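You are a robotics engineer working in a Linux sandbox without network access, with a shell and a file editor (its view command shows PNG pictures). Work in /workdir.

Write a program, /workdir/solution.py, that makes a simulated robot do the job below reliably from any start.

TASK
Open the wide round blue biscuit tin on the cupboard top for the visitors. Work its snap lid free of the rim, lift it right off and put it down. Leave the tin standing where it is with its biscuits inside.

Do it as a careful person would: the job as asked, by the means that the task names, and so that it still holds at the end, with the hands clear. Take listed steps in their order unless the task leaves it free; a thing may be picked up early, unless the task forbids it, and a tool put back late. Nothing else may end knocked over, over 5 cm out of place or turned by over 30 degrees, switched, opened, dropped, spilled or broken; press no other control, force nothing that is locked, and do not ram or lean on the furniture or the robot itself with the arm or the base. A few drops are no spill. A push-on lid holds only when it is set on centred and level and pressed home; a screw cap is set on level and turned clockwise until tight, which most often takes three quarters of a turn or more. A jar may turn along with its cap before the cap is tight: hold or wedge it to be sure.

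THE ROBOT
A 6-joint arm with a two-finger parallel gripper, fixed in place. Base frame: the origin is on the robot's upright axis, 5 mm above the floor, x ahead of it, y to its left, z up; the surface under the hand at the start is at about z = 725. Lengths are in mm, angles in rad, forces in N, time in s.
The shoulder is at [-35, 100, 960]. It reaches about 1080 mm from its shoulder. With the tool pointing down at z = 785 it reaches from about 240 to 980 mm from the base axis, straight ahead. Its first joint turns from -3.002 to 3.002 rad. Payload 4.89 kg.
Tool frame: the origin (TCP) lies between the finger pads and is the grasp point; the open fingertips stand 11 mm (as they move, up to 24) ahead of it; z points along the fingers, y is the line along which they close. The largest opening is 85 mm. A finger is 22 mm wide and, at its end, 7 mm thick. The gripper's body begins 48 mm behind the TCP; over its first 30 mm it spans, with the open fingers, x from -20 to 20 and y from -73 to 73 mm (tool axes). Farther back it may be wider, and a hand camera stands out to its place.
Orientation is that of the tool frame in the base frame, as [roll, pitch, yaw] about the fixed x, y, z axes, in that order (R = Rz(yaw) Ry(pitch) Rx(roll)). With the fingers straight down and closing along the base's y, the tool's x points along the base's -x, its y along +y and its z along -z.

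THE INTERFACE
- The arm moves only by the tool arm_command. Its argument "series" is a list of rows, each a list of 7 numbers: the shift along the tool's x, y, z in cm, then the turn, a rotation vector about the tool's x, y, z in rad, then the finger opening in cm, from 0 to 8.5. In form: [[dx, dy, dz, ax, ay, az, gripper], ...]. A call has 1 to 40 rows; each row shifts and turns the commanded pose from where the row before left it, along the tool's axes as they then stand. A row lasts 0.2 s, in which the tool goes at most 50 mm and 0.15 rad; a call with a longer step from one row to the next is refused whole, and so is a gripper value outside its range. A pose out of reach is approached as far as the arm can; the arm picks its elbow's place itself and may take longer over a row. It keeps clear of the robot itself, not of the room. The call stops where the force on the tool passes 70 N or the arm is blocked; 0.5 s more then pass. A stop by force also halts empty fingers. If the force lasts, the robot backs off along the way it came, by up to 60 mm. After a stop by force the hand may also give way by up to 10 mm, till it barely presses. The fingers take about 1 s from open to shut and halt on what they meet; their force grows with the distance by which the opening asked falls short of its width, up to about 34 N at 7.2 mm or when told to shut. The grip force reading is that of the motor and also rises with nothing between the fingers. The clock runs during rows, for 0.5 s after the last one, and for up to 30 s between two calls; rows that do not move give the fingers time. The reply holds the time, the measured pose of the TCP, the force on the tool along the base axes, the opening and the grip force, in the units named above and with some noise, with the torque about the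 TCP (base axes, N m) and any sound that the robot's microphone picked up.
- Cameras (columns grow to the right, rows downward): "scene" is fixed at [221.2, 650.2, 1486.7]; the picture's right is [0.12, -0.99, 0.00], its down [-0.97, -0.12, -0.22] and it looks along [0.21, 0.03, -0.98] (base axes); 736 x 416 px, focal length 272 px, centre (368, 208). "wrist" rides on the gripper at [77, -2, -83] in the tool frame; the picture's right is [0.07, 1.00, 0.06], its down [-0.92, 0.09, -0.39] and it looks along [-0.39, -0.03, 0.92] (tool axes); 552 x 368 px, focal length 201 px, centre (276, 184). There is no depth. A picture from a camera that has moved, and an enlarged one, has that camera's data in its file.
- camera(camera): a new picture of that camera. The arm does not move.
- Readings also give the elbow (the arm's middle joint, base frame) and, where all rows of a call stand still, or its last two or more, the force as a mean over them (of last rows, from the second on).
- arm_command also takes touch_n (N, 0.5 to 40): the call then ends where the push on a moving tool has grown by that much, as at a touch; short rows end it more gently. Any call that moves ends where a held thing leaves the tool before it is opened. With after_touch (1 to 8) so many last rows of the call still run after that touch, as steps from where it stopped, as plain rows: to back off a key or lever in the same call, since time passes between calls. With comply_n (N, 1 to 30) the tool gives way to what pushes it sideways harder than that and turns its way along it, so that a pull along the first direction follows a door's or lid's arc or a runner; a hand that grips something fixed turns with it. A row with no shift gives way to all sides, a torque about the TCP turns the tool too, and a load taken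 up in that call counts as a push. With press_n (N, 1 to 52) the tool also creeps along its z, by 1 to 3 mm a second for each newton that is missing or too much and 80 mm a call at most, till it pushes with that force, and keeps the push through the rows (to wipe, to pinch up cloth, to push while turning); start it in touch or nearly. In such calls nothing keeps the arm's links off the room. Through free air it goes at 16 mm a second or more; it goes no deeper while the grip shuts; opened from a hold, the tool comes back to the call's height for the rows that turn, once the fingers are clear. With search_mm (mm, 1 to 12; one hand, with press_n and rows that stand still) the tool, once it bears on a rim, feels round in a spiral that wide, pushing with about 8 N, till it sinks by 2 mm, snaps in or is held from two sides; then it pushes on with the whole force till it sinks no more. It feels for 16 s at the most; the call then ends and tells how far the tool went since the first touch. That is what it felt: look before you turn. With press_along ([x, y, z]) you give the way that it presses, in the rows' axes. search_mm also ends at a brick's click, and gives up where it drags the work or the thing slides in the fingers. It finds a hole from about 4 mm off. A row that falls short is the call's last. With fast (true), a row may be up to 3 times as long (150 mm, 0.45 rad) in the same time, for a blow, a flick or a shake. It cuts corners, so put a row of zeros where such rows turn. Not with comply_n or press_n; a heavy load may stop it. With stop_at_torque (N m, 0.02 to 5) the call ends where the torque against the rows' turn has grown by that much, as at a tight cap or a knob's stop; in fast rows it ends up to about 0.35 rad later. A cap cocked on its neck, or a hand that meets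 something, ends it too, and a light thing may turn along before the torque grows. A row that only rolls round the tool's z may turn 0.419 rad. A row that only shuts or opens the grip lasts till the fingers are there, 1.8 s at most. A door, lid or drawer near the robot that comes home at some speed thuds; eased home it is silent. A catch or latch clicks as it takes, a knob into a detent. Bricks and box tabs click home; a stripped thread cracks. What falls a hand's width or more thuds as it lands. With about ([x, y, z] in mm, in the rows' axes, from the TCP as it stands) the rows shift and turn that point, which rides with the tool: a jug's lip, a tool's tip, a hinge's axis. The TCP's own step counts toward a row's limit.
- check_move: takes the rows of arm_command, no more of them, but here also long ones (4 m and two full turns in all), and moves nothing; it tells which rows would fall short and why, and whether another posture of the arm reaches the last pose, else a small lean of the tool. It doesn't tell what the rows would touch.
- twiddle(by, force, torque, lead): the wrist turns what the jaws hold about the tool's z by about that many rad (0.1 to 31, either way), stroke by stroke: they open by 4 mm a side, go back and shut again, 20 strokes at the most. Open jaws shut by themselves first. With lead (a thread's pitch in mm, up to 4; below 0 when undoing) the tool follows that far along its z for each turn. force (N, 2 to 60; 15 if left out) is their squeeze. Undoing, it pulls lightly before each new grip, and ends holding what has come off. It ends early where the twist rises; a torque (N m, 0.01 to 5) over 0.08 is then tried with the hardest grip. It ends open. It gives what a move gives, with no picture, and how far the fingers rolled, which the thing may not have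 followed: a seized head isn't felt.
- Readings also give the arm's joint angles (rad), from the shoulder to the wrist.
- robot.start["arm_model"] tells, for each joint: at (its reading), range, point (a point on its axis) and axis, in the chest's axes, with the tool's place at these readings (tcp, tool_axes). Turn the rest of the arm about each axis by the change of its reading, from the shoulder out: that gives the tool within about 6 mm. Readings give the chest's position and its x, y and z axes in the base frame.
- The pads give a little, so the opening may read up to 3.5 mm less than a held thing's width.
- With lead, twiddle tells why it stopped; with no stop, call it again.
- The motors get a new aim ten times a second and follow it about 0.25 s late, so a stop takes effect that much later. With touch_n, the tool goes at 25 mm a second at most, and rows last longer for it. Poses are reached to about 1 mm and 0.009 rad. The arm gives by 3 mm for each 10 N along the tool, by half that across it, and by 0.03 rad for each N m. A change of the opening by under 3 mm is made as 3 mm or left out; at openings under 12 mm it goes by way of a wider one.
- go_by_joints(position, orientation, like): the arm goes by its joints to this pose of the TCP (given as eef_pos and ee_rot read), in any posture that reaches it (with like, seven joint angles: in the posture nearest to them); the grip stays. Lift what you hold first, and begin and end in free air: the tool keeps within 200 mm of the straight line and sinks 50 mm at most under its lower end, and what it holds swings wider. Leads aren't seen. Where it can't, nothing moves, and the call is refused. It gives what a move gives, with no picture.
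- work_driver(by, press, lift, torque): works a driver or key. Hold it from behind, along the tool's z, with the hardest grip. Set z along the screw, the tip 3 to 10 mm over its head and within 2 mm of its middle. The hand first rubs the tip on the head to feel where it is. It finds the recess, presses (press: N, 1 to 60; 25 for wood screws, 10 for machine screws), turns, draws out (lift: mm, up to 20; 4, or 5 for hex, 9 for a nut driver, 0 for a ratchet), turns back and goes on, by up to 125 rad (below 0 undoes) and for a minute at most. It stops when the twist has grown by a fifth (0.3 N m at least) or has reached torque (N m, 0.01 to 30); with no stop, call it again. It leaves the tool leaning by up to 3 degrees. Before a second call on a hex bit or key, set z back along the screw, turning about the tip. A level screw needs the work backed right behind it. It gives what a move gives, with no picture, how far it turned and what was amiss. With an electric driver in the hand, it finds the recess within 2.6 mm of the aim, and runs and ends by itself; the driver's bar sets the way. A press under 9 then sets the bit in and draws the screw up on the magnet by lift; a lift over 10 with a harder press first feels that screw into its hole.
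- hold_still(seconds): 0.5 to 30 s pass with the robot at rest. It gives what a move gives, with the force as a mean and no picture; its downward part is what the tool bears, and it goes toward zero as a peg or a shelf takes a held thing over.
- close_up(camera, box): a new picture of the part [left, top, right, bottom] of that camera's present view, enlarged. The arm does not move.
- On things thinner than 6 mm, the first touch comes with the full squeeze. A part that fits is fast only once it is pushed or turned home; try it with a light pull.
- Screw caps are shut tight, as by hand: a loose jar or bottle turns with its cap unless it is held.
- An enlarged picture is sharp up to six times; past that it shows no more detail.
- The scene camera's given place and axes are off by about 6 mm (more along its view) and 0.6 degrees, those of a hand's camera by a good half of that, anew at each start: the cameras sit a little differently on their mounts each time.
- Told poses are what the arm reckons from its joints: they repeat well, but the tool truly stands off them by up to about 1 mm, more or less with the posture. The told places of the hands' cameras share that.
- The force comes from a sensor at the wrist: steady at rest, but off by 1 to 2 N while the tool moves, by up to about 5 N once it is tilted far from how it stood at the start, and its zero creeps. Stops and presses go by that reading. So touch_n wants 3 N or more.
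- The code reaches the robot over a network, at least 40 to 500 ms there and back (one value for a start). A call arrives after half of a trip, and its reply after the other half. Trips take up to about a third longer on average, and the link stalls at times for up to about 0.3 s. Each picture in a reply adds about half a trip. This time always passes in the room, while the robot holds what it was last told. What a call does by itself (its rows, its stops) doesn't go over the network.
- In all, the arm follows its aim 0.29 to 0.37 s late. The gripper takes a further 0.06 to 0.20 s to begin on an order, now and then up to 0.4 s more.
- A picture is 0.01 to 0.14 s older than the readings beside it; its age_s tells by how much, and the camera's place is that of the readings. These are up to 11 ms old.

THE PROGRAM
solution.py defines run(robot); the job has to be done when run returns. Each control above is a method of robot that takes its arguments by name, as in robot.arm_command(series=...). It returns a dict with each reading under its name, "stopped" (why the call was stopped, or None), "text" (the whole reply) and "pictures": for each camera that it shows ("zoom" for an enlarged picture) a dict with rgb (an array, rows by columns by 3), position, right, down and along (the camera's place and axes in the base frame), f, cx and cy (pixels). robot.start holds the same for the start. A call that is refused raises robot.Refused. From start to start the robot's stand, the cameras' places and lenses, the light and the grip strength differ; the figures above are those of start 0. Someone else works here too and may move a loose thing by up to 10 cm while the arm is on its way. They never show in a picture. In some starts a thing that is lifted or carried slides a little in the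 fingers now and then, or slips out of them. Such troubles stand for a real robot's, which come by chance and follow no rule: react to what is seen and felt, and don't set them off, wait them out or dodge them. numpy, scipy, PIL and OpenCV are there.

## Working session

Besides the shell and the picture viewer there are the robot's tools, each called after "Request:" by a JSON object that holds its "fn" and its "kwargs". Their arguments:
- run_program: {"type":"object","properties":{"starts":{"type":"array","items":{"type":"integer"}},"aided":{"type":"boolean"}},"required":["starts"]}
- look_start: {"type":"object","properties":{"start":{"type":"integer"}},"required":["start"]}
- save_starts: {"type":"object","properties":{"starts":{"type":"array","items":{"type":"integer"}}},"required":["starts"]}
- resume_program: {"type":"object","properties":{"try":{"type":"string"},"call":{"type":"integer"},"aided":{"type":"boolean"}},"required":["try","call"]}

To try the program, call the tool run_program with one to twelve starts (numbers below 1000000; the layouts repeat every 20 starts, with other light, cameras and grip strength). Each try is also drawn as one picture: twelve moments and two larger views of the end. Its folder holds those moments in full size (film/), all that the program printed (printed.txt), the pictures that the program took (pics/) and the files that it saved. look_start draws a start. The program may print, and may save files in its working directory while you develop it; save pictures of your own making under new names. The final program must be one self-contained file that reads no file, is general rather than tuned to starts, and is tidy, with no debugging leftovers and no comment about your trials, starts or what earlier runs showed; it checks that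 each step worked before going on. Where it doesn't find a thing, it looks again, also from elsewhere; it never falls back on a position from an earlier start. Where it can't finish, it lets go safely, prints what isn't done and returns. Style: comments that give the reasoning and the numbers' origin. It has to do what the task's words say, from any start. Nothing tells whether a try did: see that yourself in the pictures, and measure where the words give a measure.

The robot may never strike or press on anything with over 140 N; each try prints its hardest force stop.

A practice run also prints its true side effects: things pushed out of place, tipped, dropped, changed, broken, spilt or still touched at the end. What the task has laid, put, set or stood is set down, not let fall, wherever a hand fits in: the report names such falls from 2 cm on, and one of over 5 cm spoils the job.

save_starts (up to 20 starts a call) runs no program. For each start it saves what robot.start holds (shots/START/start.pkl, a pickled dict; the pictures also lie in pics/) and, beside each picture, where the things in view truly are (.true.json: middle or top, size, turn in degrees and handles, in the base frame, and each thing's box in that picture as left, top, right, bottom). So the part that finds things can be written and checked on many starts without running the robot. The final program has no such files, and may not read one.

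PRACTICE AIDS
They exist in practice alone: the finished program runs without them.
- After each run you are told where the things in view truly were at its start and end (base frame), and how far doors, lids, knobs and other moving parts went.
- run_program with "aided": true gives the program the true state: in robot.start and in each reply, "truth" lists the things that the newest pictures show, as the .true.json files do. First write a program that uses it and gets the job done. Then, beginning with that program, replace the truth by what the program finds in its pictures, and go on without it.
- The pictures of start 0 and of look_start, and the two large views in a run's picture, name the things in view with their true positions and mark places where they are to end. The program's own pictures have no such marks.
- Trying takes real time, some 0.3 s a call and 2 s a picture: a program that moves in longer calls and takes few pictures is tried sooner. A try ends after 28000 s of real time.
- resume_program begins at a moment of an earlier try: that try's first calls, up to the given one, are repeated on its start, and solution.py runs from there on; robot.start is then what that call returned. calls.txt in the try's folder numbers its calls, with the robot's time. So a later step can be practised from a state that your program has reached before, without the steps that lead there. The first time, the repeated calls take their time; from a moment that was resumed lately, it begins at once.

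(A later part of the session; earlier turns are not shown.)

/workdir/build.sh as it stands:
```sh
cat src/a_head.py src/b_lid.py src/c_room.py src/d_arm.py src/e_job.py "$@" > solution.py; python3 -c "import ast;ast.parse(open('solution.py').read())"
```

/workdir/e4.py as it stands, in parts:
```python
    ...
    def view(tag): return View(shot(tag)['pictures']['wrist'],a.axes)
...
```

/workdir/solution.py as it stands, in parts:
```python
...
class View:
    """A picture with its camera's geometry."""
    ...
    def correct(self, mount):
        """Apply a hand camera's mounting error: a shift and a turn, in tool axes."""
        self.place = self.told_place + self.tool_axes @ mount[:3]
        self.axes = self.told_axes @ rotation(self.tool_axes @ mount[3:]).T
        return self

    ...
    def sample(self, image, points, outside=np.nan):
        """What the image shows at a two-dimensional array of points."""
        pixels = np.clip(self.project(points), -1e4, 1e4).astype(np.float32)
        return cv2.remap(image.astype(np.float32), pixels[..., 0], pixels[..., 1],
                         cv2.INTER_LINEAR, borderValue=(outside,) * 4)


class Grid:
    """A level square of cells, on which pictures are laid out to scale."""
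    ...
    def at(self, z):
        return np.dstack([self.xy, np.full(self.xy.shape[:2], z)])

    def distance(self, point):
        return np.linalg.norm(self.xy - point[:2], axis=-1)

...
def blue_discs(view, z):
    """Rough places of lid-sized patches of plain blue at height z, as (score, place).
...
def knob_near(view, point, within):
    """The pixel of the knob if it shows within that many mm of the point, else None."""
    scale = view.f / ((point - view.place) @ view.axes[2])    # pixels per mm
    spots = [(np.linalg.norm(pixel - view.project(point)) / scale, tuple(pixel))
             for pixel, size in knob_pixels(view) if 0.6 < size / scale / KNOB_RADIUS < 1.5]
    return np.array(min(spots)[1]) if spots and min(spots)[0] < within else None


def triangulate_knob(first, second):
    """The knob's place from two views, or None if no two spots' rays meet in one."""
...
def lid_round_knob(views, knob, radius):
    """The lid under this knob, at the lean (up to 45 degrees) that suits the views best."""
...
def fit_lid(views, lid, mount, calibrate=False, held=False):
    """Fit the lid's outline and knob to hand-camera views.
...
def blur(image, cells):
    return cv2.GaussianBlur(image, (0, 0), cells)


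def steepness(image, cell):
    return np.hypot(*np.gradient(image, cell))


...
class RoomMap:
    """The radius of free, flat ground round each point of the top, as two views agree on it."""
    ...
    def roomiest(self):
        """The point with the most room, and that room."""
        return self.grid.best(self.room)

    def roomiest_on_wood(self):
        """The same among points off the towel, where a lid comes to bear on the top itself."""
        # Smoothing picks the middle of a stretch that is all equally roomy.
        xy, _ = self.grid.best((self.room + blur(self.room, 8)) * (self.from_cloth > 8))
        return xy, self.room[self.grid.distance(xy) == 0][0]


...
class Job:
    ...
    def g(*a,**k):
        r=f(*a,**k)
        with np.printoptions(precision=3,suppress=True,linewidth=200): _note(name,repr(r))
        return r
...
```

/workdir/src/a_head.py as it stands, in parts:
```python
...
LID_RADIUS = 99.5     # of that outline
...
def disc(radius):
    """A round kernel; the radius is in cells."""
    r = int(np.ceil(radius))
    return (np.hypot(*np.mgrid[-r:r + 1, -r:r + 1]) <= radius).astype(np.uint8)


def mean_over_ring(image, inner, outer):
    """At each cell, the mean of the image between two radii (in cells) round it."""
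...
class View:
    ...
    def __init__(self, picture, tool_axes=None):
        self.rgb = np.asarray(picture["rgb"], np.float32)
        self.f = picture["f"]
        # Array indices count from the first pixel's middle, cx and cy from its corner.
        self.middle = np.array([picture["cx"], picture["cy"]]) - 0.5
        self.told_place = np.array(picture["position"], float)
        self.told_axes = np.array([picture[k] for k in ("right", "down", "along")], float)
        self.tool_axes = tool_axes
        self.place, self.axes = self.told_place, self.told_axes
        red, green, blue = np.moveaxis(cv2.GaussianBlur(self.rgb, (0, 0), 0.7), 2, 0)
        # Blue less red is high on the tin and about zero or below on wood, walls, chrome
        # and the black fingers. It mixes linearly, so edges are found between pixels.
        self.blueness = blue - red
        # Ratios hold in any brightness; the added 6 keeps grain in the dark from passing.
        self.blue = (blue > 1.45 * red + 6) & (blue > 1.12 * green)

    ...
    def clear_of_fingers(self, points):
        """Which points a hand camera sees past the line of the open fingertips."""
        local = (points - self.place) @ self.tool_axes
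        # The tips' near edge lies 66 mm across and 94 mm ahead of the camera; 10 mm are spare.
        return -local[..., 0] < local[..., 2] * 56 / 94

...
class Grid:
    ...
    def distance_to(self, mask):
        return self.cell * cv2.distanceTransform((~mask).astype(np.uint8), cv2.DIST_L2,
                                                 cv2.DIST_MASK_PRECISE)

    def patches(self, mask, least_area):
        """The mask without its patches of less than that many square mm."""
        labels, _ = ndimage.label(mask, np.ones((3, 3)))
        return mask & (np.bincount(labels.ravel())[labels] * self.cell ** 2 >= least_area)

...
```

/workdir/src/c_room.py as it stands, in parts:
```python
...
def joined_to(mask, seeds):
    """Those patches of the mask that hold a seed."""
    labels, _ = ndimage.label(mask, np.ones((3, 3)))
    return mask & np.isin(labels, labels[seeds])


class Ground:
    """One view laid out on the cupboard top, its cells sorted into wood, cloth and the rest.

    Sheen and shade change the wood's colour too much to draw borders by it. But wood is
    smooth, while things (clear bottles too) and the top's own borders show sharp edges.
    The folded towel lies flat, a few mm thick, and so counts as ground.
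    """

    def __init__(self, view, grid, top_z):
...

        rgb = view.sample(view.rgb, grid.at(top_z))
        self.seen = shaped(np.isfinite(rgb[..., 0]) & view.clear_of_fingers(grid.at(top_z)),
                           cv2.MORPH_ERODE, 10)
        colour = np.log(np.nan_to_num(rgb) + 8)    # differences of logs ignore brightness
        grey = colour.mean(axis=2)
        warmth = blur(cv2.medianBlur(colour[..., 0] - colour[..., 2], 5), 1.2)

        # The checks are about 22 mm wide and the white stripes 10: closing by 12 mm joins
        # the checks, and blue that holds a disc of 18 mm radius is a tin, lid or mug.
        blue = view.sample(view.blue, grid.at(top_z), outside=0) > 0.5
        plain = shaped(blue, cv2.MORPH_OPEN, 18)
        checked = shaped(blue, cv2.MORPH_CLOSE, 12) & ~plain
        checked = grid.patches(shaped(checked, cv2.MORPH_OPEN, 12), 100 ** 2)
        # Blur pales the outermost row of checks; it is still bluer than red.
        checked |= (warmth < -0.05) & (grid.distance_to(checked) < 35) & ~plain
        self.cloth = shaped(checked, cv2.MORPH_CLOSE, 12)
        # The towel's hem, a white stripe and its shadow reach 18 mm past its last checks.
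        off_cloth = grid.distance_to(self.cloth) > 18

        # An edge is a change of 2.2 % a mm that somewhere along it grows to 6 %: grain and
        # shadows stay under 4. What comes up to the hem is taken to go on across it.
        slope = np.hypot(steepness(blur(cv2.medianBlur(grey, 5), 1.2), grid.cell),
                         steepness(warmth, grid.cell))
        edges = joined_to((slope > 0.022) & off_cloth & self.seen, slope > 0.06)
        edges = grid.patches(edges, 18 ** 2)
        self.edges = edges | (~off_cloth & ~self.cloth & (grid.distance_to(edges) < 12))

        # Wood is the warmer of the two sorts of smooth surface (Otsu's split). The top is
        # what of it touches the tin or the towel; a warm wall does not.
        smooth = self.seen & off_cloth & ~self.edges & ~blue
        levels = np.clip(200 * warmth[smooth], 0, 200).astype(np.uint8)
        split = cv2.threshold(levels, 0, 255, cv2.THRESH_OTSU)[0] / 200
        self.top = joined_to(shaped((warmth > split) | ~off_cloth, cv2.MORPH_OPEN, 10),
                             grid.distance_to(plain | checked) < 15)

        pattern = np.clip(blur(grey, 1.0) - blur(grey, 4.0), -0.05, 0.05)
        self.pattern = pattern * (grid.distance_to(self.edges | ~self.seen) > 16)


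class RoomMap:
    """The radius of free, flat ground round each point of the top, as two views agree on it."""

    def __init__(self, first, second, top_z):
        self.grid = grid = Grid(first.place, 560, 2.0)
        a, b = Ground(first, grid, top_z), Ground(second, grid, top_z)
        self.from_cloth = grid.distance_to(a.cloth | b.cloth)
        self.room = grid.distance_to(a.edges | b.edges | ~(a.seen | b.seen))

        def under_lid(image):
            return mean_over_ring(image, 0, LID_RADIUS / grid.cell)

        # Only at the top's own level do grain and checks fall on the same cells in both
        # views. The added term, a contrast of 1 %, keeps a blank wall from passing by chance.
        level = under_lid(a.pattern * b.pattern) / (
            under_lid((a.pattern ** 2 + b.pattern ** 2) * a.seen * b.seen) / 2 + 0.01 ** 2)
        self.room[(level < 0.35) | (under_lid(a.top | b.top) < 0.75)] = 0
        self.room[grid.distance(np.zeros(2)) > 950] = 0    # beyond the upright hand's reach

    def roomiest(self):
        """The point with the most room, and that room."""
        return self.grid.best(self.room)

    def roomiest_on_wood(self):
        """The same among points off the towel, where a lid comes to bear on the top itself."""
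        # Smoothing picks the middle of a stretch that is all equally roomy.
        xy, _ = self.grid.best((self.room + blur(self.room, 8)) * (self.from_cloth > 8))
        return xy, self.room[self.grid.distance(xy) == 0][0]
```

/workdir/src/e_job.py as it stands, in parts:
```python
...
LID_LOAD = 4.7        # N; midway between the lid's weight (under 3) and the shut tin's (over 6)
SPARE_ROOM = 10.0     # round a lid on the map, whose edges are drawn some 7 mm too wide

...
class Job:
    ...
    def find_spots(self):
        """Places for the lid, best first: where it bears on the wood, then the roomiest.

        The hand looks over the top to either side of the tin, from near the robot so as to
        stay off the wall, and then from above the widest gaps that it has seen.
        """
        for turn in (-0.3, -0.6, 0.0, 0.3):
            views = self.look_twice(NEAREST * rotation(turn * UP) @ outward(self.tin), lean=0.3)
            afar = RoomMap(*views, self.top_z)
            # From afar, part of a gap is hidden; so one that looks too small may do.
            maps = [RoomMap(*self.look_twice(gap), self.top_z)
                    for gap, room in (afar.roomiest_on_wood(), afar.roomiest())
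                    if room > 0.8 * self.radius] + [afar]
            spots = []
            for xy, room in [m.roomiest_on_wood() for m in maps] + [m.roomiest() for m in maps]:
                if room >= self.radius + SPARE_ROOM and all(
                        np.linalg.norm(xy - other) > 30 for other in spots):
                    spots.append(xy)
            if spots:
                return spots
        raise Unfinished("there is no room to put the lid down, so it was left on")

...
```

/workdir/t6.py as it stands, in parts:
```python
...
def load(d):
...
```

```bash
cd /workdir && sh build.sh && cat > margins.py <<'E'
import pickle,sys,re,numpy as np,glob
import solution as S
from t6 import load
for d in sys.argv[1:]:
    L=pickle.load(open(d+'/log.pkl','rb')); views,T=load(d); tin=T['biscuit tin']
    notes=[k for n,k,l in L if n=='note']; R=[l for n,k,l in L if l and 'eef_pos' in l]
    c=np.array([*tin['centre'][:2],tin['foot_top_z'][1]]); g=S.Grid(c,100,4.0); m=(g.distance(c)>30)&(g.distance(c)<90)
    br=[];bg=[];fill=[]
    for v in views[:7]:
        rgb=v.sample(v.rgb,g.at(c[2]))[m]; rgb=rgb[np.isfinite(rgb[:,0])]; q=np.median(rgb,0)
        br.append((q[2]-6)/q[0]); bg.append(q[2]/q[1]); fill.append(np.nanmean(v.sample(v.blue,g.at(c[2]))[m]))
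    loads=[-l['mean force'][2] for n,k,l in L if n=='hold_still']
    print(d[-3:],'none',sum(k[1]=='None' for k in notes if k[0] in('knob_near','triangulate_knob')),'b/r %.1f b/g %.2f'%(min(br),min(bg)),'rgb',q.astype(int),'fill',np.round(fill[:4],2),'load',np.round(np.array(loads[1:])-loads[0],1),'maxF %.1f'%max(np.linalg.norm(l['contact_force']) for l in R),'reach',sum('out of reach' in l['text'] for l in R),'spots',[k[1].count('array') for k in notes if k[0]=='find_spots'],{x for l in R for x in re.findall('heard: (.*)',l['text'])})
E
python3 margins.py runs/014_* runs/015_*
```

```text
106 none 0 b/r 2.0 b/g 1.69 rgb [25 35 62] fill [0.99 1.   0.98 1.  ] load [1.5 2.1] maxF 2.6 reach 0 spots [3] {'pop'}
107 none 0 b/r 2.2 b/g 1.82 rgb [ 37  56 109] fill [0.99 1.   0.97 1.  ] load [1.8 2.1] maxF 2.5 reach 0 spots [2] {'pop'}
108 none 0 b/r 2.8 b/g 2.00 rgb [ 31  50 107] fill [1. 1. 1. 1.] load [1.9 0.8] maxF 2.3 reach 0 spots [2] {'pop'}
109 none 0 b/r 3.0 b/g 2.03 rgb [ 29  52 111] fill [0.99 1.   1.   1.  ] load [2.  1.6] maxF 2.4 reach 0 spots [2] {'pop'}
110 none 0 b/r 2.6 b/g 1.63 rgb [21 41 68] fill [0.99 1.   1.   1.  ] load [1.6 1.5] maxF 1.7 reach 0 spots [3] {'pop'}
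111 none 0 b/r 2.8 b/g 1.86 rgb [29 47 89] fill [1. 1. 1. 1.] load [1.7 1.9] maxF 2.1 reach 0 spots [3] {'pop'}
112 none 0 b/r 3.1 b/g 1.66 rgb [24 52 89] fill [1. 1. 1. 1.] load [1.1 1.1] maxF 2.2 reach 0 spots [2] {'pop'}
113 none 0 b/r 2.4 b/g 1.66 rgb [ 39  65 111] fill [0.99 1.   1.   1.  ] load [1.9 1.3] maxF 2.2 reach 0 spots [1] {'pop'}
114 none 0 b/r 2.6 b/g 1.78 rgb [ 32  57 103] fill [0.99 1.   1.   1.  ] load [1.9 1.9] maxF 2.1 reach 0 spots [3] {'pop'}
115 none 0 b/r 2.3 b/g 1.62 rgb [35 58 95] fill [0.99 1.   1.   1.  ] load [1.8 1.6] maxF 2.2 reach 0 spots [2] {'pop'}
116 none 0 b/r 2.6 b/g 1.69 rgb [ 35  62 107] fill [0.99 1.   1.   1.  ] load [2.3 1.4] maxF 2.4 reach 0 spots [3] {'pop'}
117 none 0 b/r 3.0 b/g 1.89 rgb [29 50 96] fill [0.99 1.   1.   1.  ] load [1.5 2. ] maxF 2.3 reach 0 spots [3] {'pop'}
113 none 0 b/r 2.4 b/g 1.67 rgb [ 39  65 111] fill [0.99 1.   0.99 1.  ] load [2.  1.8] maxF 1.9 reach 0 spots [3] {'pop'}
218 none 0 b/r 2.6 b/g 1.80 rgb [ 31  55 100] fill [0.99 1.   1.   1.  ] load [2. 2.] maxF 2.0 reach 0 spots [2] {'pop'}
219 none 0 b/r 1.9 b/g 1.48 rgb [37 54 83] fill [0.99 1.   1.   1.  ] load [1.6 1.6] maxF 1.8 reach 0 spots [2] {'pop'}
220 none 0 b/r 2.9 b/g 1.75 rgb [25 49 87] fill [1. 1. 1. 1.] load [1.6 1.4] maxF 2.5 reach 0 spots [3] {'pop'}
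221 none 0 b/r 2.5 b/g 1.95 rgb [ 36  51 101] fill [1. 1. 1. 1.] load [1.6 1.9] maxF 2.1 reach 0 spots [3] {'pop'}
222 none 0 b/r 3.1 b/g 1.62 rgb [22 50 82] fill [1. 1. 1. 1.] load [2.1 1.8] maxF 2.0 reach 0 spots [4] {'pop'}
223 none 0 b/r 3.3 b/g 1.72 rgb [22 49 86] fill [1. 1. 1. 1.] load [1.5 1.6] maxF 2.1 reach 0 spots [3] {'pop'}
224 none 0 b/r 1.8 b/g 1.41 rgb [ 55  78 110] fill [0.99 1.   1.   1.  ] load [1.5 2.8] maxF 1.9 reach 0 spots [3] {'pop'}
225 none 0 b/r 2.4 b/g 1.91 rgb [ 36  54 106] fill [0.99 1.   0.99 1.  ] load [1.3 1. ] maxF 3.0 reach 0 spots [3] {'pop'}
227 none 0 b/r 2.9 b/g 1.66 rgb [ 37  83 145] fill [0.99 1.   1.   1.  ] load [1.4 1. ] maxF 1.9 reach 0 spots [5] {'pop'}
229 none 0 b/r 2.3 b/g 1.62 rgb [29 52 90] fill [0.99 1.   1.   1.  ] load [1.6 1.7] maxF 2.2 reach 0 spots [3] {'pop'}
231 none 0 b/r 3.1 b/g 2.00 rgb [ 33  58 117] fill [1. 1. 1. 1.] load [1.4 1.7] maxF 3.2 reach 0 spots [3] {'pop'}
```

```bash
cd /workdir && cat > stress.py <<'E'
import pickle,sys,re,numpy as np,cv2
import solution as S
from scipy.spatial.transform import Rotation
from multiprocessing import Pool
cv2.setNumThreads(1)
def one(a):
    d,cast,gain,noise=a; rng=np.random.default_rng(0)
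    L=pickle.load(open(d+'/log.pkl','rb')); V=[];T={}
    mount=np.array(eval(re.findall(r'array\((\[[^\]]*\])\)',[k[1] for n,k,l in L if n=='note' and k[0]=='fit_lid'][-1])[-1]))
    for n,k,l in L:
        if l is None: continue
        if 'ee_rot' in l: A=Rotation.from_euler('xyz',l['ee_rot']).as_matrix()
        for o in l.get('truth',[]): T.setdefault(o['name'],o)
        if n=='camera':
            P=dict(l['pictures']['wrist']); x=np.array(P['rgb'],float)*gain*[cast**-.5,1,cast**.5]
            P['rgb']=np.clip(x+rng.normal(0,noise,x.shape),0,255); V.append(S.View(P,A))
    tin=T['biscuit tin']; c=np.array([*tin['centre'][:2],tin['foot_top_z'][1]])
    ds=S.blue_discs(V[0],810)
    if not ds or np.linalg.norm((ds[0][1]-c)[:2])>50: return 'DISC'
    k=S.triangulate_knob(V[1],V[2])
    if k is None or np.linalg.norm((k-c)[:2])>15: return 'TRI'
    if any(S.knob_near(v,k,20) is None for v in V[3:7]): return 'NEAR'
    lid,m,share=S.fit_lid(V[3:7],S.lid_round_knob(V[3:7],k,99.5),np.zeros(6),calibrate=True)
    if share<0.5: return 'SHARE'
    if S.knob_near(V[7].correct(m),lid.knob,4) is None: return 'CLOSE'
    maps=[S.RoomMap(V[i].correct(mount),V[i+1].correct(mount),c[2]-85) for i in (8,10,12)]
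    return '%.1f/%d/%d'%(np.linalg.norm((lid.centre-c)[:2]),max(q.roomiest_on_wood()[1] for q in maps),max(q.roomiest()[1] for q in maps))
if __name__=='__main__':
    C=[(.7,1,0),(.8,1,0),(.9,1,0),(1,1,0),(1.15,1,0),(1.3,1,0),(1,.6,3),(1,1.5,0),(1,1,8)]
    print('   ',*[f'{str(c):>13}' for c in C])
    with Pool(8) as p:
        for d in sys.argv[1:]: print(d[-3:],*[f'{r:>13}' for r in p.map(one,[(d,*c) for c in C])])
E
nproc; OMP_NUM_THREADS=1 OPENBLAS_NUM_THREADS=1 python3 stress.py runs/015_*
```

```text
2
      (0.7, 1, 0)   (0.8, 1, 0)   (0.9, 1, 0)     (1, 1, 0)  (1.15, 1, 0)   (1.3, 1, 0)   (1, 0.6, 3)   (1, 1.5, 0)     (1, 1, 8)
113           TRI   0.4/116/150   0.3/116/150   0.3/116/150   0.2/118/151   0.2/118/151   0.3/116/150   0.3/112/150   0.3/116/150
218   0.8/118/146   0.7/118/160   0.7/118/160   0.7/118/158   0.7/118/156   0.7/118/161   0.7/117/162   0.7/116/158   0.8/116/160
219          DISC          DISC   0.5/118/153   0.5/118/154   0.5/118/154   0.5/118/154   0.6/118/154   0.5/118/154   0.6/118/154
220   0.9/120/148   0.8/120/148   0.8/120/148   0.8/120/148   0.8/119/149   0.7/119/149   0.8/118/148   0.8/117/148   0.8/116/148
221   0.6/118/149   0.5/118/150   0.5/118/149   0.5/118/149   0.5/118/149   0.5/118/150   0.5/118/152   0.5/116/149   0.5/117/149
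222   0.2/118/161   0.2/118/161   0.2/118/161   0.2/118/161   0.2/118/161   0.2/118/161   0.2/118/161   0.2/118/161   0.2/116/153
223   0.9/116/125   0.9/116/141   0.9/117/141   0.9/117/141   0.8/117/141   0.8/117/141   0.9/117/141   0.8/116/141   0.9/116/141
224          DISC          DISC           TRI   0.8/120/145   0.7/120/145   0.6/120/146   0.8/120/145   0.9/116/145   0.8/118/145
225   1.2/118/180   1.2/118/180   1.2/118/181   1.2/118/182   1.2/118/182   1.2/118/182   1.2/118/181   1.2/116/182   1.2/116/180
227   0.6/122/170   0.6/122/170   0.6/122/170   0.7/122/170   0.7/122/178   0.6/128/178   0.6/122/170   0.6/153/169   0.6/137/170
229   0.9/117/167   0.8/118/180   0.7/118/181   0.7/118/182   0.7/118/184   0.7/117/186   0.8/118/182   0.7/118/182   0.8/118/182
231   1.1/114/152   1.1/116/153   1.1/116/153   1.1/116/153   1.0/116/154   1.0/116/154   1.1/116/154   1.1/114/153    1.1/95/154
```

```bash
cd /workdir && python3 summ.py runs/015_start227 | grep rooms; cat > t8.py <<'E'
import sys,numpy as np,cv2,solution as S
from t6 import load
from PIL import Image
ims=[]
for a in sys.argv[1:]:
    d,i,gain=a.split(':'); i=int(i); views,T=load(d); top=T['biscuit tin']['foot_top_z'][0]
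    for v in views: v.rgb=np.clip(v.rgb*float(gain),0,255)
    m=S.RoomMap(views[i],views[i+1],top); grid=m.grid; row=[]
    c=np.unravel_index(np.argmin(grid.distance(np.array(T['tea towel']['centre'])+[100,0,0])),m.room.shape)
    for v in views[i:i+2]:
        g=S.Ground(v,grid,top); im=np.nan_to_num(v.sample(v.rgb,grid.at(top))).astype(np.uint8).copy()
        im[~g.seen]//=2; im[g.edges]=(255,0,0); im[g.top&~cv2.erode(g.top.astype(np.uint8),np.ones((3,3))).astype(bool)]=(0,255,0)
        for (xy,r),col in ((m.roomiest_on_wood(),(255,255,0)),(m.roomiest(),(0,255,255))):
            p=np.unravel_index(np.argmin(grid.distance(xy)),m.room.shape); cv2.circle(im,(int(p[1]),int(p[0])),int(r/2),col,1)
        row.append(np.pad(im,((200,200),(200,200),(0,0)))[c[0]+30:c[0]+370,c[1]+30:c[1]+370])
    ims.append(np.vstack(row))
Image.fromarray(np.hstack(ims)).save('v.png')
E
python3 t8.py runs/015_start227:8:1 runs/015_start227:10:1 runs/015_start227:12:1 runs/015_start227:8:1.5
```

```text
  rooms _on_:[647, 292], 122 :[451, 330], 163 _on_:[593, 289], 118 _on_:[598 , 270], 102 _on_:[647, 292], 122 :[541, 295], 125 :[412 , 338], 170 :[451, 330], 163
```

View /workdir/v.png

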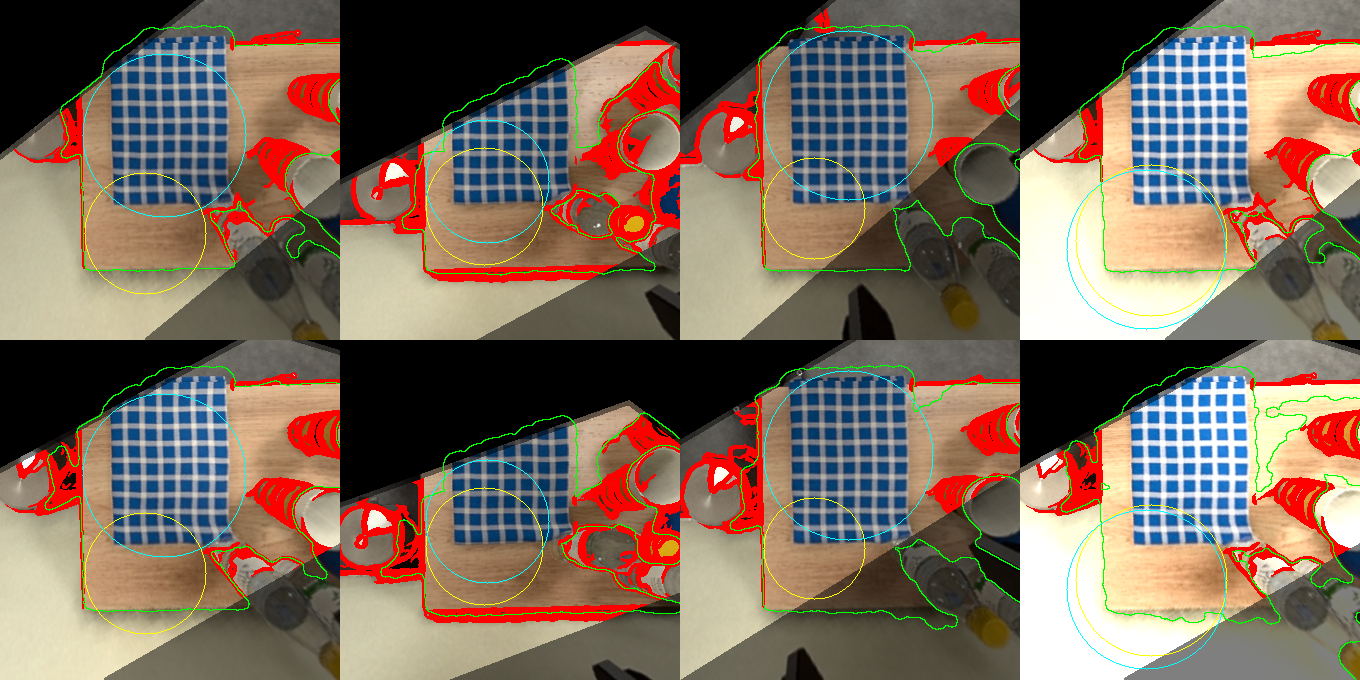

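```bash
cd /workdir && cat > t9.py <<'E'
import glob,numpy as np,cv2
import solution as S
from t6 import load
for d in sorted(glob.glob('runs/01[45]*')):
    views,T=load(d)
    tin=T['biscuit tin']; top=tin['foot_top_z'][0]; a=np.radians(tin['yaw']+90); R=np.array([[np.cos(a),-np.sin(a)],[np.sin(a),np.cos(a)]])
    spot=tin['centre'][:2]+R@[13,-435]; out=[]
    v=views[9]; grid=S.Grid(spot,200,2.0); loc=(grid.xy-spot)@R
    rgb=v.sample(v.rgb,grid.at(top)); c=np.log(np.nan_to_num(rgb)+8)
    st=lambda x:S.steepness(S.blur(cv2.medianBlur(x,5),1.2),2)
    g,w,h=st(c.mean(2)),st(c[...,0]-c[...,2]),st(c[...,0]-c[...,1])
    free=(grid.distance(spot)<100)&(loc[...,0]>12)
    for slope in (np.hypot(g,w),np.sqrt(g*g+w*w+(2*h)**2),np.sqrt(g*g+w*w+(3*h)**2)):
        wall=[slope[(abs(loc[...,0]-125)<14)&(abs(loc[...,1]-y)<2)].max() for y in range(-80,60,10)]
        end=[slope[(abs(loc[...,1]+122)<14)&(abs(loc[...,0]-y)<2)].max() for y in range(-40,100,10)]
        out.append(f"free {np.percentile(slope[free],97):.3f} {slope[free].max():.3f} wall {np.median(wall):.3f} end {np.median(end):.3f} |")
    print(d[-3:],*out)
E
python3 t9.py | sed 's/0\.//g'
```

```text
106 free 017 027 wall 043 end 038 | free 018 028 wall 043 end 043 | free 019 030 wall 044 end 050 |
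107 free 020 031 wall 066 end 048 | free 021 034 wall 067 end 058 | free 023 037 wall 068 end 068 |
108 free 023 032 wall 052 end 042 | free 023 034 wall 053 end 052 | free 024 035 wall 055 end 062 |
109 free 019 029 wall 060 end 055 | free 021 032 wall 064 end 076 | free 022 035 wall 072 end 096 |
110 free 018 029 wall 071 end 052 | free 020 031 wall 072 end 065 | free 022 034 wall 073 end 079 |
111 free 023 035 wall 038 end 046 | free 024 036 wall 039 end 051 | free 025 037 wall 040 end 057 |
112 free 017 028 wall 058 end 041 | free 018 030 wall 059 end 051 | free 019 032 wall 061 end 061 |
113 free 026 044 wall 059 end 059 | free 027 045 wall 060 end 067 | free 028 046 wall 062 end 076 |
114 free 020 028 wall 058 end 050 | free 021 030 wall 061 end 065 | free 022 032 wall 064 end 080 |
115 free 020 032 wall 046 end 048 | free 021 034 wall 046 end 052 | free 022 036 wall 046 end 058 |
116 free 020 032 wall 043 end 048 | free 021 033 wall 046 end 059 | free 022 035 wall 049 end 071 |
117 free 018 028 wall 070 end 052 | free 019 031 wall 071 end 063 | free 021 034 wall 071 end 074 |
113 free 025 042 wall 058 end 062 | free 026 042 wall 059 end 070 | free 026 044 wall 060 end 080 |
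218 free 022 033 wall 042 end 049 | free 023 034 wall 044 end 061 | free 024 035 wall 048 end 074 |
219 free 015 025 wall 058 end 049 | free 016 027 wall 059 end 059 | free 018 029 wall 059 end 067 |
220 free 020 030 wall 087 end 053 | free 021 031 wall 088 end 064 | free 022 034 wall 088 end 074 |
221 free 016 022 wall 076 end 052 | free 017 024 wall 076 end 064 | free 019 027 wall 077 end 078 |
222 free 018 028 wall 059 end 052 | free 020 029 wall 061 end 063 | free 021 031 wall 063 end 075 |
223 free 018 029 wall 059 end 049 | free 020 030 wall 060 end 056 | free 021 031 wall 060 end 064 |
224 free 013 020 wall 047 end 031 | free 014 022 wall 053 end 056 | free 015 024 wall 061 end 076 |
225 free 021 033 wall 055 end 043 | free 023 034 wall 056 end 056 | free 024 036 wall 057 end 068 |
227 free 014 023 wall 029 end 031 | free 016 025 wall 034 end 048 | free 017 028 wall 041 end 064 |
229 free 017 027 wall 057 end 044 | free 018 028 wall 058 end 049 | free 019 029 wall 058 end 057 |
231 free 026 038 wall 066 end 065 | free 028 040 wall 068 end 077 | free 029 041 wall 070 end 089 |
```

```bash
cd /workdir && python3 - <<'E'
s=open('src/c_room.py').read()
old=s[s.index("class Ground:"):s.index("        # The checks are about")]
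new='''def smoothed(image):
    """Without the finest grain, but with its edges kept."""
    return blur(cv2.medianBlur(image, 5), 1.2)


class Ground:
    """One view laid out on the cupboard top, its cells sorted into wood, cloth and the rest.

    Sheen and shade change the wood's colour too much to go by that alone. But wood is
    smooth, while things (clear bottles too) and the top's own borders show sharp edges.
    The folded towel lies flat, a few mm thick, and so counts as ground.
    """

    def __init__(self, view, grid, top_z):
        def shaped(mask, how, radius):
            return cv2.morphologyEx(mask.astype(np.uint8), how, disc(radius / grid.cell)) > 0

        rgb = view.sample(view.rgb, grid.at(top_z))
        self.seen = shaped(np.isfinite(rgb[..., 0]) & view.clear_of_fingers(grid.at(top_z)),
                           cv2.MORPH_ERODE, 10)
        colour = np.log(np.nan_to_num(rgb) + 8)    # differences of logs ignore brightness
        grey = colour.mean(axis=2)
        warmth = smoothed(colour[..., 0] - colour[..., 2])
        # Red against green parts wood from a cream wall. Grain hardly shows in it, so it
        # can count threefold.
        redness = 3 * smoothed(colour[..., 0] - colour[..., 1])

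'''
s=s.replace(old,new)
old=s[s.index("        # An edge is a change of 2.2"):s.index("        edges = grid.patches(edges")]
new='''        # An edge is a change of 2.4 % a mm that somewhere along it grows to 6 %: grain and
        # shadows stay under 5. What comes up to the hem is taken to go on across it.
        slope = np.linalg.norm([steepness(image, grid.cell)
                                for image in (smoothed(grey), warmth, redness)], axis=0)
        edges = joined_to((slope > 0.024) & off_cloth & self.seen, slope > 0.06)
'''
s=s.replace(old,new)
old=s[s.index("        # Wood is the warmer"):s.index("        pattern = np.clip")]
new='''        # Wood is the browner of the two sorts of smooth surface (Otsu's split). The top is
        # what of it touches the tin or the towel.
        brown = np.clip(100 * (warmth + redness), 0, 255).astype(np.uint8)
        smooth = self.seen & off_cloth & ~self.edges & ~blue
        split = cv2.threshold(brown[smooth], 0, 255, cv2.THRESH_OTSU)[0]
        self.top = joined_to(shaped((brown > split) | ~off_cloth, cv2.MORPH_OPEN, 10),
                             grid.distance_to(plain | checked) < 15)

'''
s=s.replace(old,new)
old=s[s.index("class RoomMap:"):]
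new='''class RoomMap:
    """The radius of free, flat ground round each point of the top, as two views agree on it."""

    def __init__(self, first, second, top_z):
        self.grid = grid = Grid(first.place, 560, 2.0)
        a, b = Ground(first, grid, top_z), Ground(second, grid, top_z)
        self.from_cloth = grid.distance_to(a.cloth | b.cloth)
        free = ((a.top & a.seen) | (b.top & b.seen)) & ~a.edges & ~b.edges
        self.room = grid.distance_to(~free)

        def under_lid(image):
            return mean_over_ring(image, 0, LID_RADIUS / grid.cell)

        # Only at the top's own level do grain and checks fall on the same cells in both
        # views. The added term, a contrast of 1 %, keeps a blank wall from passing by chance.
        level = under_lid(a.pattern * b.pattern) / (
            under_lid((a.pattern ** 2 + b.pattern ** 2) * a.seen * b.seen) / 2 + 0.01 ** 2)
        self.room[level < 0.35] = 0

    def best(self, enough, allowed=True):
        """The point with the most room, and that room.

        Among points with enough room the one nearest the middle of the mapped ground wins,
        so that a border too faint to be seen cannot draw the lid out over it.
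        """
        middle = np.average(self.grid.xy.reshape(-1, 2), 0, self.room.ravel() + 1e-9)
        score = np.minimum(self.room * allowed, enough) - 0.02 * self.grid.distance(middle)
        xy, _ = self.grid.best(score)
        return xy, (self.room * allowed)[self.grid.distance(xy) == 0][0]

    def roomiest(self):
        return self.best(LID_RADIUS + 45)

    def roomiest_on_wood(self):
        """With its middle off the towel, the lid comes to bear on the top itself."""
        return self.best(LID_RADIUS + 16, self.from_cloth > 8)


'''
s=s.replace(old,new)
open('src/c_room.py','w').write(s)
s=open('src/a_head.py').read()
s=s.replace('''        # Ratios hold in any brightness; the added 6 keeps grain in the dark from passing.
        self.blue = (blue > 1.45 * red + 6) & (blue > 1.12 * green)''','''        # Blue is 1.7 to 3.5 times red on the lid, by sheen and colour cast, and at most about
        # equal to it on grey things. The added 6 keeps grain in the dark from passing.
        self.blue = (blue > 1.22 * red + 6) & (blue > 1.05 * green)''')
open('src/a_head.py','w').write(s)
s=open('stress.py').read()
s=s.replace("""    return '%.1f/%d/%d'%(np.linalg.norm((lid.centre-c)[:2]),max(q.roomiest_on_wood()[1] for q in maps),max(q.roomiest()[1] for q in maps))""",
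"""    a=np.radians(tin['yaw']+90); R=np.array([[np.cos(a),-np.sin(a)],[np.sin(a),np.cos(a)]]); spot=c[:2]+R@[13,-435]
    w=[q.roomiest_on_wood() for q in maps[:2]]
    return '%.1f/'%np.linalg.norm((lid.centre-c)[:2])+'/'.join('%d@%d'%(r,np.linalg.norm(xy-spot)) for xy,r in w)+'/%d'%maps[2].roomiest()[1]""").replace('>13','>21').replace('Pool(8)','Pool(2)')
s=s.replace("C=[(.7,1,0),(.8,1,0),(.9,1,0),(1,1,0),(1.15,1,0),(1.3,1,0),(1,.6,3),(1,1.5,0),(1,1,8)]","C=[(.8,1,0),(1,1,0),(1.2,1,0),(1.4,1,0),(1,.6,3),(1,1.5,0),(1,1,8)]")
open('stress.py','w').write(s)
E
tail -c 200 src/c_room.py | od -c | tail -3; head -3 src/d_arm.py; sh build.sh;  OMP_NUM_THREADS=1 OPENBLAS_NUM_THREADS=1 python3 stress.py runs/015_*
```

```text
0000260       s   e   l   f   .   f   r   o   m   _   c   l   o   t   h
0000300       >       8   )  \n  \n  \n
0000310
# ------------------------------------------------------------------- the arm

REST = (np.zeros(3), np.zeros(3))
              (0.8, 1, 0)             (1, 1, 0)           (1.2, 1, 0)           (1.4, 1, 0)           (1, 0.6, 3)           (1, 1.5, 0)             (1, 1, 8)
113   0.3/115@3/114@6/145   0.2/115@3/114@6/144   0.2/116@5/114@9/144  0.2/108@17/114@9/144   0.3/87@29/114@9/144 0.2/111@10/110@13/140   0.2/79@35/95@18/144
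218   0.7/115@5/116@4/146   0.7/115@5/115@2/144   0.7/115@5/116@1/146    0.7/91@39/60@68/91   0.7/89@26/116@2/144   0.7/115@5/114@6/144   0.7/82@32/93@21/146
219   0.5/116@3/116@5/145   0.5/116@1/116@5/145   0.5/116@0/116@3/145   0.5/116@0/116@1/145   0.6/114@1/115@5/144   0.5/68@77/76@66/134   0.6/112@1/114@5/146
220   0.8/114@1/116@6/146   0.8/114@1/116@6/146   0.7/113@2/116@3/146   0.8/113@4/116@3/135   0.8/115@2/115@2/146   0.8/112@1/113@8/146   0.8/84@29/106@7/146
221   0.5/114@2/114@3/145   0.5/116@1/114@3/145   0.4/116@1/114@3/144   0.4/116@3/114@3/145   0.5/115@1/116@3/144   0.5/75@64/97@28/130   0.5/109@4/106@9/144
222   0.2/115@0/116@2/145   0.2/116@2/116@2/144   0.2/116@4/115@2/145    0.2/60@75/60@85/60   0.2/114@4/116@2/145   0.2/116@2/115@2/144  0.2/78@283/84@32/145
223   0.9/113@3/115@4/141   0.8/112@7/115@3/141   0.8/115@6/115@3/141   0.7/60@346/60@62/60  0.8/112@10/115@3/141  0.8/106@15/115@0/141   0.8/108@5/97@20/138
224   0.8/118@2/114@7/143   0.6/116@1/116@2/145   0.6/116@2/116@2/145   0.5/115@6/116@3/134   0.7/116@0/116@2/145  0.7/67@80/55@111/128   0.7/112@5/116@2/145
225   1.2/115@4/116@2/156   1.2/115@4/116@2/156   1.2/116@2/116@0/167 1.2/132@158/116@1/178   1.2/113@7/116@2/155   1.2/111@8/112@8/144  1.2/96@271/112@6/144
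227   0.7/116@1/116@2/157   0.7/116@3/116@2/157 0.7/146@127/116@3/160   0.7/57@75/62@91/104   0.7/114@3/116@2/157 0.5/106@13/111@12/144  0.7/106@10/114@1/157
229   0.8/116@3/115@7/154   0.7/116@3/115@5/155   0.7/116@2/117@3/177   0.7/55@80/54@110/59   0.8/114@5/115@5/157   0.7/116@3/115@5/156  0.8/96@270/112@5/161
231   1.1/114@3/114@3/144   1.0/115@1/114@2/144   1.0/115@1/114@0/144   0.9/60@296/60@78/58   1.0/112@4/115@4/144   1.0/110@8/90@24/134  1.0/89@258/92@16/144
```

```bash
cd /workdir && python3 - <<'E'
s=open('src/a_head.py').read()
s=s.replace('''        self.blue = (blue > 1.22 * red + 6) & (blue > 1.05 * green)
''','''        self.blue = (blue > 1.22 * red + 6) & (blue > 1.05 * green)
        # The towel's checks have no sheen, so they pass a test that no grey floor does.
        self.deep_blue = (blue > 1.5 * red + 6) & (blue > 1.12 * green)
''')
open('src/a_head.py','w').write(s)
s=open('src/c_room.py').read()
s=s.replace("view.sample(view.blue, grid.at(top_z)","view.sample(view.deep_blue, grid.at(top_z)")
open('src/c_room.py','w').write(s)
s=open('src/e_job.py').read()
s=s.replace("SPARE_ROOM = 10.0     # round a lid on the map, whose edges are drawn some 7 mm too wide","SPARE_ROOM = 6.0      # round a lid on the map, where blur already widens things by 10 mm")
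s=s.replace("if room > 0.8 * self.radius] + [afar]","if room > 0.8 * self.radius]")
open('src/e_job.py','w').write(s)
E
sed -i 's/C=\[(.8,1,0),/C=[(.7,1,0),(.8,1,0),/; s/,(1,1.5,0),(1,1,8)\]/]/' stress.py; sh build.sh;  OMP_NUM_THREADS=1 OPENBLAS_NUM_THREADS=1 python3 stress.py runs/015_*
```

```text
              (0.7, 1, 0)           (0.8, 1, 0)             (1, 1, 0)           (1.2, 1, 0)           (1.4, 1, 0)           (1, 0.6, 3)
113   0.3/115@3/114@6/144   0.3/115@3/114@6/145   0.2/115@3/114@6/144   0.2/116@5/114@9/144   0.2/115@7/114@9/144   0.3/87@29/114@9/144
218   0.7/78@58/60@68/122  0.7/102@21/116@4/144   0.7/115@5/115@2/144   0.7/115@5/116@1/146   0.7/115@5/116@1/146   0.7/89@26/116@2/144
219                   TRI  0.5/104@15/116@5/145   0.5/116@1/116@5/145   0.5/116@2/116@3/145   0.5/116@0/116@1/145   0.6/114@1/115@5/144
220   0.8/114@4/116@8/146   0.8/114@1/116@6/146   0.8/114@1/116@6/146   0.7/113@2/116@3/146   0.8/113@4/116@3/135   0.8/115@2/115@2/146
221   0.5/114@2/114@3/144   0.5/114@2/114@3/145   0.5/116@1/114@3/145   0.4/116@1/114@3/144   0.4/116@3/114@3/145   0.5/115@1/116@3/144
222   0.2/115@0/116@3/145   0.2/115@0/116@3/145   0.2/116@2/116@2/144   0.2/116@4/115@2/145   0.2/97@30/68@81/138   0.2/114@4/116@2/145
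223   0.8/93@35/115@4/111   0.9/113@3/115@4/141   0.8/112@7/115@3/141   0.8/115@6/115@3/141   0.7/116@3/115@6/128  0.8/112@10/115@3/141
224                  DISC   0.8/63@290/67@74/98   0.6/116@1/116@2/145   0.6/116@2/116@2/145   0.5/115@6/116@3/134   0.7/116@0/116@2/145
225   1.2/115@4/116@2/156   1.2/115@4/116@2/156   1.2/115@4/116@2/156   1.2/116@2/116@0/167   1.2/116@4/116@1/178   1.2/113@7/116@2/155
227   0.7/116@1/116@2/157   0.7/116@1/116@2/157   0.7/116@3/116@2/157   0.7/116@5/116@3/160   0.7/112@8/98@34/145   0.7/114@3/116@2/157
229   0.8/116@5/115@7/144   0.8/116@3/115@7/154   0.7/116@3/115@5/155   0.7/116@2/117@3/177  0.7/78@54/54@112/142   0.8/114@5/115@5/157
231   1.1/114@5/112@6/144   1.1/114@3/114@3/144   1.0/115@1/114@2/144   1.0/115@1/114@0/144   0.9/116@2/114@0/144   1.0/112@4/115@4/144
```

```bash
cd /workdir && OMP_NUM_THREADS=1 python3 - <<'E'
import stress,glob,numpy as np,solution as S
from t6 import load
print([stress.one(('runs/015_start224',c,1,0)) for c in (.85,.9,.95)])
for d in sorted(glob.glob('runs/01[1234]*')):
    V,T=load(d); tin=T['biscuit tin']; a=np.radians(tin['yaw']+90); R=np.array([[np.cos(a),-np.sin(a)],[np.sin(a),np.cos(a)]]); spot=tin['centre'][:2]+R@[13,-435]
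    o=[]
    for i in (8,10):
        m=S.RoomMap(V[i],V[i+1],tin['foot_top_z'][0])
        for xy,r in (m.roomiest_on_wood(),m.roomiest()): o.append('%d@%d,%d'%(r,*((xy-spot)@R)))
    print(d[5:],*o)
E
```

```text
['0.8/106@14/114@7/116', '0.7/116@0/116@2/125', '0.7/116@1/118@3/145']
011_start16 116@1,0 118@-24,1 116@0,2 144@-105,27
011_start31 100@19,15 100@19,15 116@1,2 116@3,0
012_start0 114@0,0 144@-129,56 101@0,-12 146@-144,52
012_start1 116@0,0 141@-99,23 109@0,-5 145@-132,38
012_start2 116@2,3 144@-118,37 109@1,-4 144@-140,42
012_start3 117@-1,0 144@-143,42 104@1,-11 144@-151,59
012_start4 116@2,1 144@-121,44 96@5,-22 144@-141,33
012_start5 116@2,0 144@-130,74 115@1,-3 147@-133,64
013_start0 114@0,1 144@-129,56 103@-1,-10 146@-143,52
013_start21 116@0,0 133@-80,15 114@0,0 144@-122,46
013_start22 115@0,-1 144@-131,64 102@1,-12 162@-146,51
013_start23 115@-1,1 134@-82,18 118@-3,0 144@-130,63
013_start24 114@1,0 144@-121,35 92@1,-22 144@-141,32
013_start3 117@0,2 144@-144,39 103@2,-14 144@-151,46
014_start106 116@2,2 131@-70,13 114@0,1 145@-108,28
014_start107 116@4,1 144@-141,37 97@-202,173 145@-164,46
014_start108 116@-2,1 132@-79,15 114@-3,1 141@-104,24
014_start109 115@0,0 144@-141,43 115@-1,0 151@-139,68
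014_start110 116@0,1 145@-129,61 95@2,-21 145@-141,54
014_start111 114@5,0 144@-135,45 100@-182,180 151@-144,60
014_start112 116@-2,4 147@-135,68 103@0,-13 156@-145,58
014_start113 115@4,0 144@-118,43 100@7,-14 144@-133,34
014_start114 114@3,0 144@-122,30 92@2,-21 144@-155,38
014_start115 115@1,-2 144@-124,47 96@-1,-23 144@-145,42
014_start116 116@1,0 144@-121,51 96@4,-19 144@-133,34
014_start117 115@4,0 144@-130,72 114@1,0 149@-135,66
```

```bash
cd /workdir && sh build.sh && awk 'length>100' solution.py; grep -n -i -E "truth|start [0-9]|trial|debug|pickle|open\(" solution.py; python3 - <<'E'
import ast,re
src=open('solution.py').read(); t=ast.parse(src)
names=[n.name for n in ast.walk(t) if isinstance(n,(ast.FunctionDef,ast.ClassDef))]+re.findall(r'^([A-Z_]+) =',src,re.M)+['replace','dataclass','ndimage','least_squares']+re.findall(r'self\.(\w+) =',src)
print('unused:',[n for n in set(names) if len(re.findall(r'\b'+n+r'\b',src))<2])
E
sed -n '/^# ---.*finding room/,/^class RoomMap/p' solution.py; sed -n '/def find_spots/,/-- taking/p' solution.py
```

```text
unused: []
# --------------------------------------------------- finding room for the lid

def blur(image, cells):
    return cv2.GaussianBlur(image, (0, 0), cells)


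def steepness(image, cell):
    return np.hypot(*np.gradient(image, cell))


def joined_to(mask, seeds):
    """Those patches of the mask that hold a seed."""
    labels, _ = ndimage.label(mask, np.ones((3, 3)))
    return mask & np.isin(labels, labels[seeds])


def smoothed(image):
    """Without the finest grain, but with its edges kept."""
    return blur(cv2.medianBlur(image, 5), 1.2)


class Ground:
    """One view laid out on the cupboard top, its cells sorted into wood, cloth and the rest.

    Sheen and shade change the wood's colour too much to go by that alone. But wood is
    smooth, while things (clear bottles too) and the top's own borders show sharp edges.
    The folded towel lies flat, a few mm thick, and so counts as ground.
    """

    def __init__(self, view, grid, top_z):
        def shaped(mask, how, radius):
            return cv2.morphologyEx(mask.astype(np.uint8), how, disc(radius / grid.cell)) > 0

        rgb = view.sample(view.rgb, grid.at(top_z))
        self.seen = shaped(np.isfinite(rgb[..., 0]) & view.clear_of_fingers(grid.at(top_z)),
                           cv2.MORPH_ERODE, 10)
        colour = np.log(np.nan_to_num(rgb) + 8)    # differences of logs ignore brightness
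        grey = colour.mean(axis=2)
        warmth = smoothed(colour[..., 0] - colour[..., 2])
        # Red against green parts wood from a cream wall. Grain hardly shows in it, so it
        # can count threefold.
        redness = 3 * smoothed(colour[..., 0] - colour[..., 1])

        # The checks are about 22 mm wide and the white stripes 10: closing by 12 mm joins
        # the checks, and blue that holds a disc of 18 mm radius is a tin, lid or mug.
        blue = view.sample(view.deep_blue, grid.at(top_z), outside=0) > 0.5
        plain = shaped(blue, cv2.MORPH_OPEN, 18)
        checked = shaped(blue, cv2.MORPH_CLOSE, 12) & ~plain
        checked = grid.patches(shaped(checked, cv2.MORPH_OPEN, 12), 100 ** 2)
        # Blur pales the outermost row of checks; it is still bluer than red.
        checked |= (warmth < -0.05) & (grid.distance_to(checked) < 35) & ~plain
        self.cloth = shaped(checked, cv2.MORPH_CLOSE, 12)
        # The towel's hem, a white stripe and its shadow reach 18 mm past its last checks.
        off_cloth = grid.distance_to(self.cloth) > 18

        # An edge is a change of 2.4 % a mm that somewhere along it grows to 6 %: grain and
        # shadows stay under 5. What comes up to the hem is taken to go on across it.
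        slope = np.linalg.norm([steepness(image, grid.cell)
                                for image in (smoothed(grey), warmth, redness)], axis=0)
        edges = joined_to((slope > 0.024) & off_cloth & self.seen, slope > 0.06)
        edges = grid.patches(edges, 18 ** 2)
        self.edges = edges | (~off_cloth & ~self.cloth & (grid.distance_to(edges) < 12))

        # Wood is the browner of the two sorts of smooth surface (Otsu's split). The top is
        # what of it touches the tin or the towel.
        brown = np.clip(100 * (warmth + redness), 0, 255).astype(np.uint8)
        smooth = self.seen & off_cloth & ~self.edges & ~blue
        split = cv2.threshold(brown[smooth], 0, 255, cv2.THRESH_OTSU)[0]
        self.top = joined_to(shaped((brown > split) | ~off_cloth, cv2.MORPH_OPEN, 10),
                             grid.distance_to(plain | checked) < 15)

        pattern = np.clip(blur(grey, 1.0) - blur(grey, 4.0), -0.05, 0.05)
        self.pattern = pattern * (grid.distance_to(self.edges | ~self.seen) > 16)


class RoomMap:
    def find_spots(self):
        """Places for the lid, best first: where it bears on the wood, then the roomiest.

        The hand looks over the top to either side of the tin, from near the robot so as to
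        stay off the wall, and then from above the widest gaps that it has seen.
        """
        for turn in (-0.3, -0.6, 0.0, 0.3):
            views = self.look_twice(NEAREST * rotation(turn * UP) @ outward(self.tin), lean=0.3)
            afar = RoomMap(*views, self.top_z)
            # From afar, part of a gap is hidden; so one that looks too small may do.
            maps = [RoomMap(*self.look_twice(gap), self.top_z)
                    for gap, room in (afar.roomiest_on_wood(), afar.roomiest())
                    if room > 0.8 * self.radius]
            spots = []
            for xy, room in [m.roomiest_on_wood() for m in maps] + [m.roomiest() for m in maps]:
                if room >= self.radius + SPARE_ROOM and all(
                        np.linalg.norm(xy - other) > 30 for other in spots):
                    spots.append(xy)
            if spots:
                return spots
        raise Unfinished("there is no room to put the lid down, so it was left on")

    # -- taking the lid off
```

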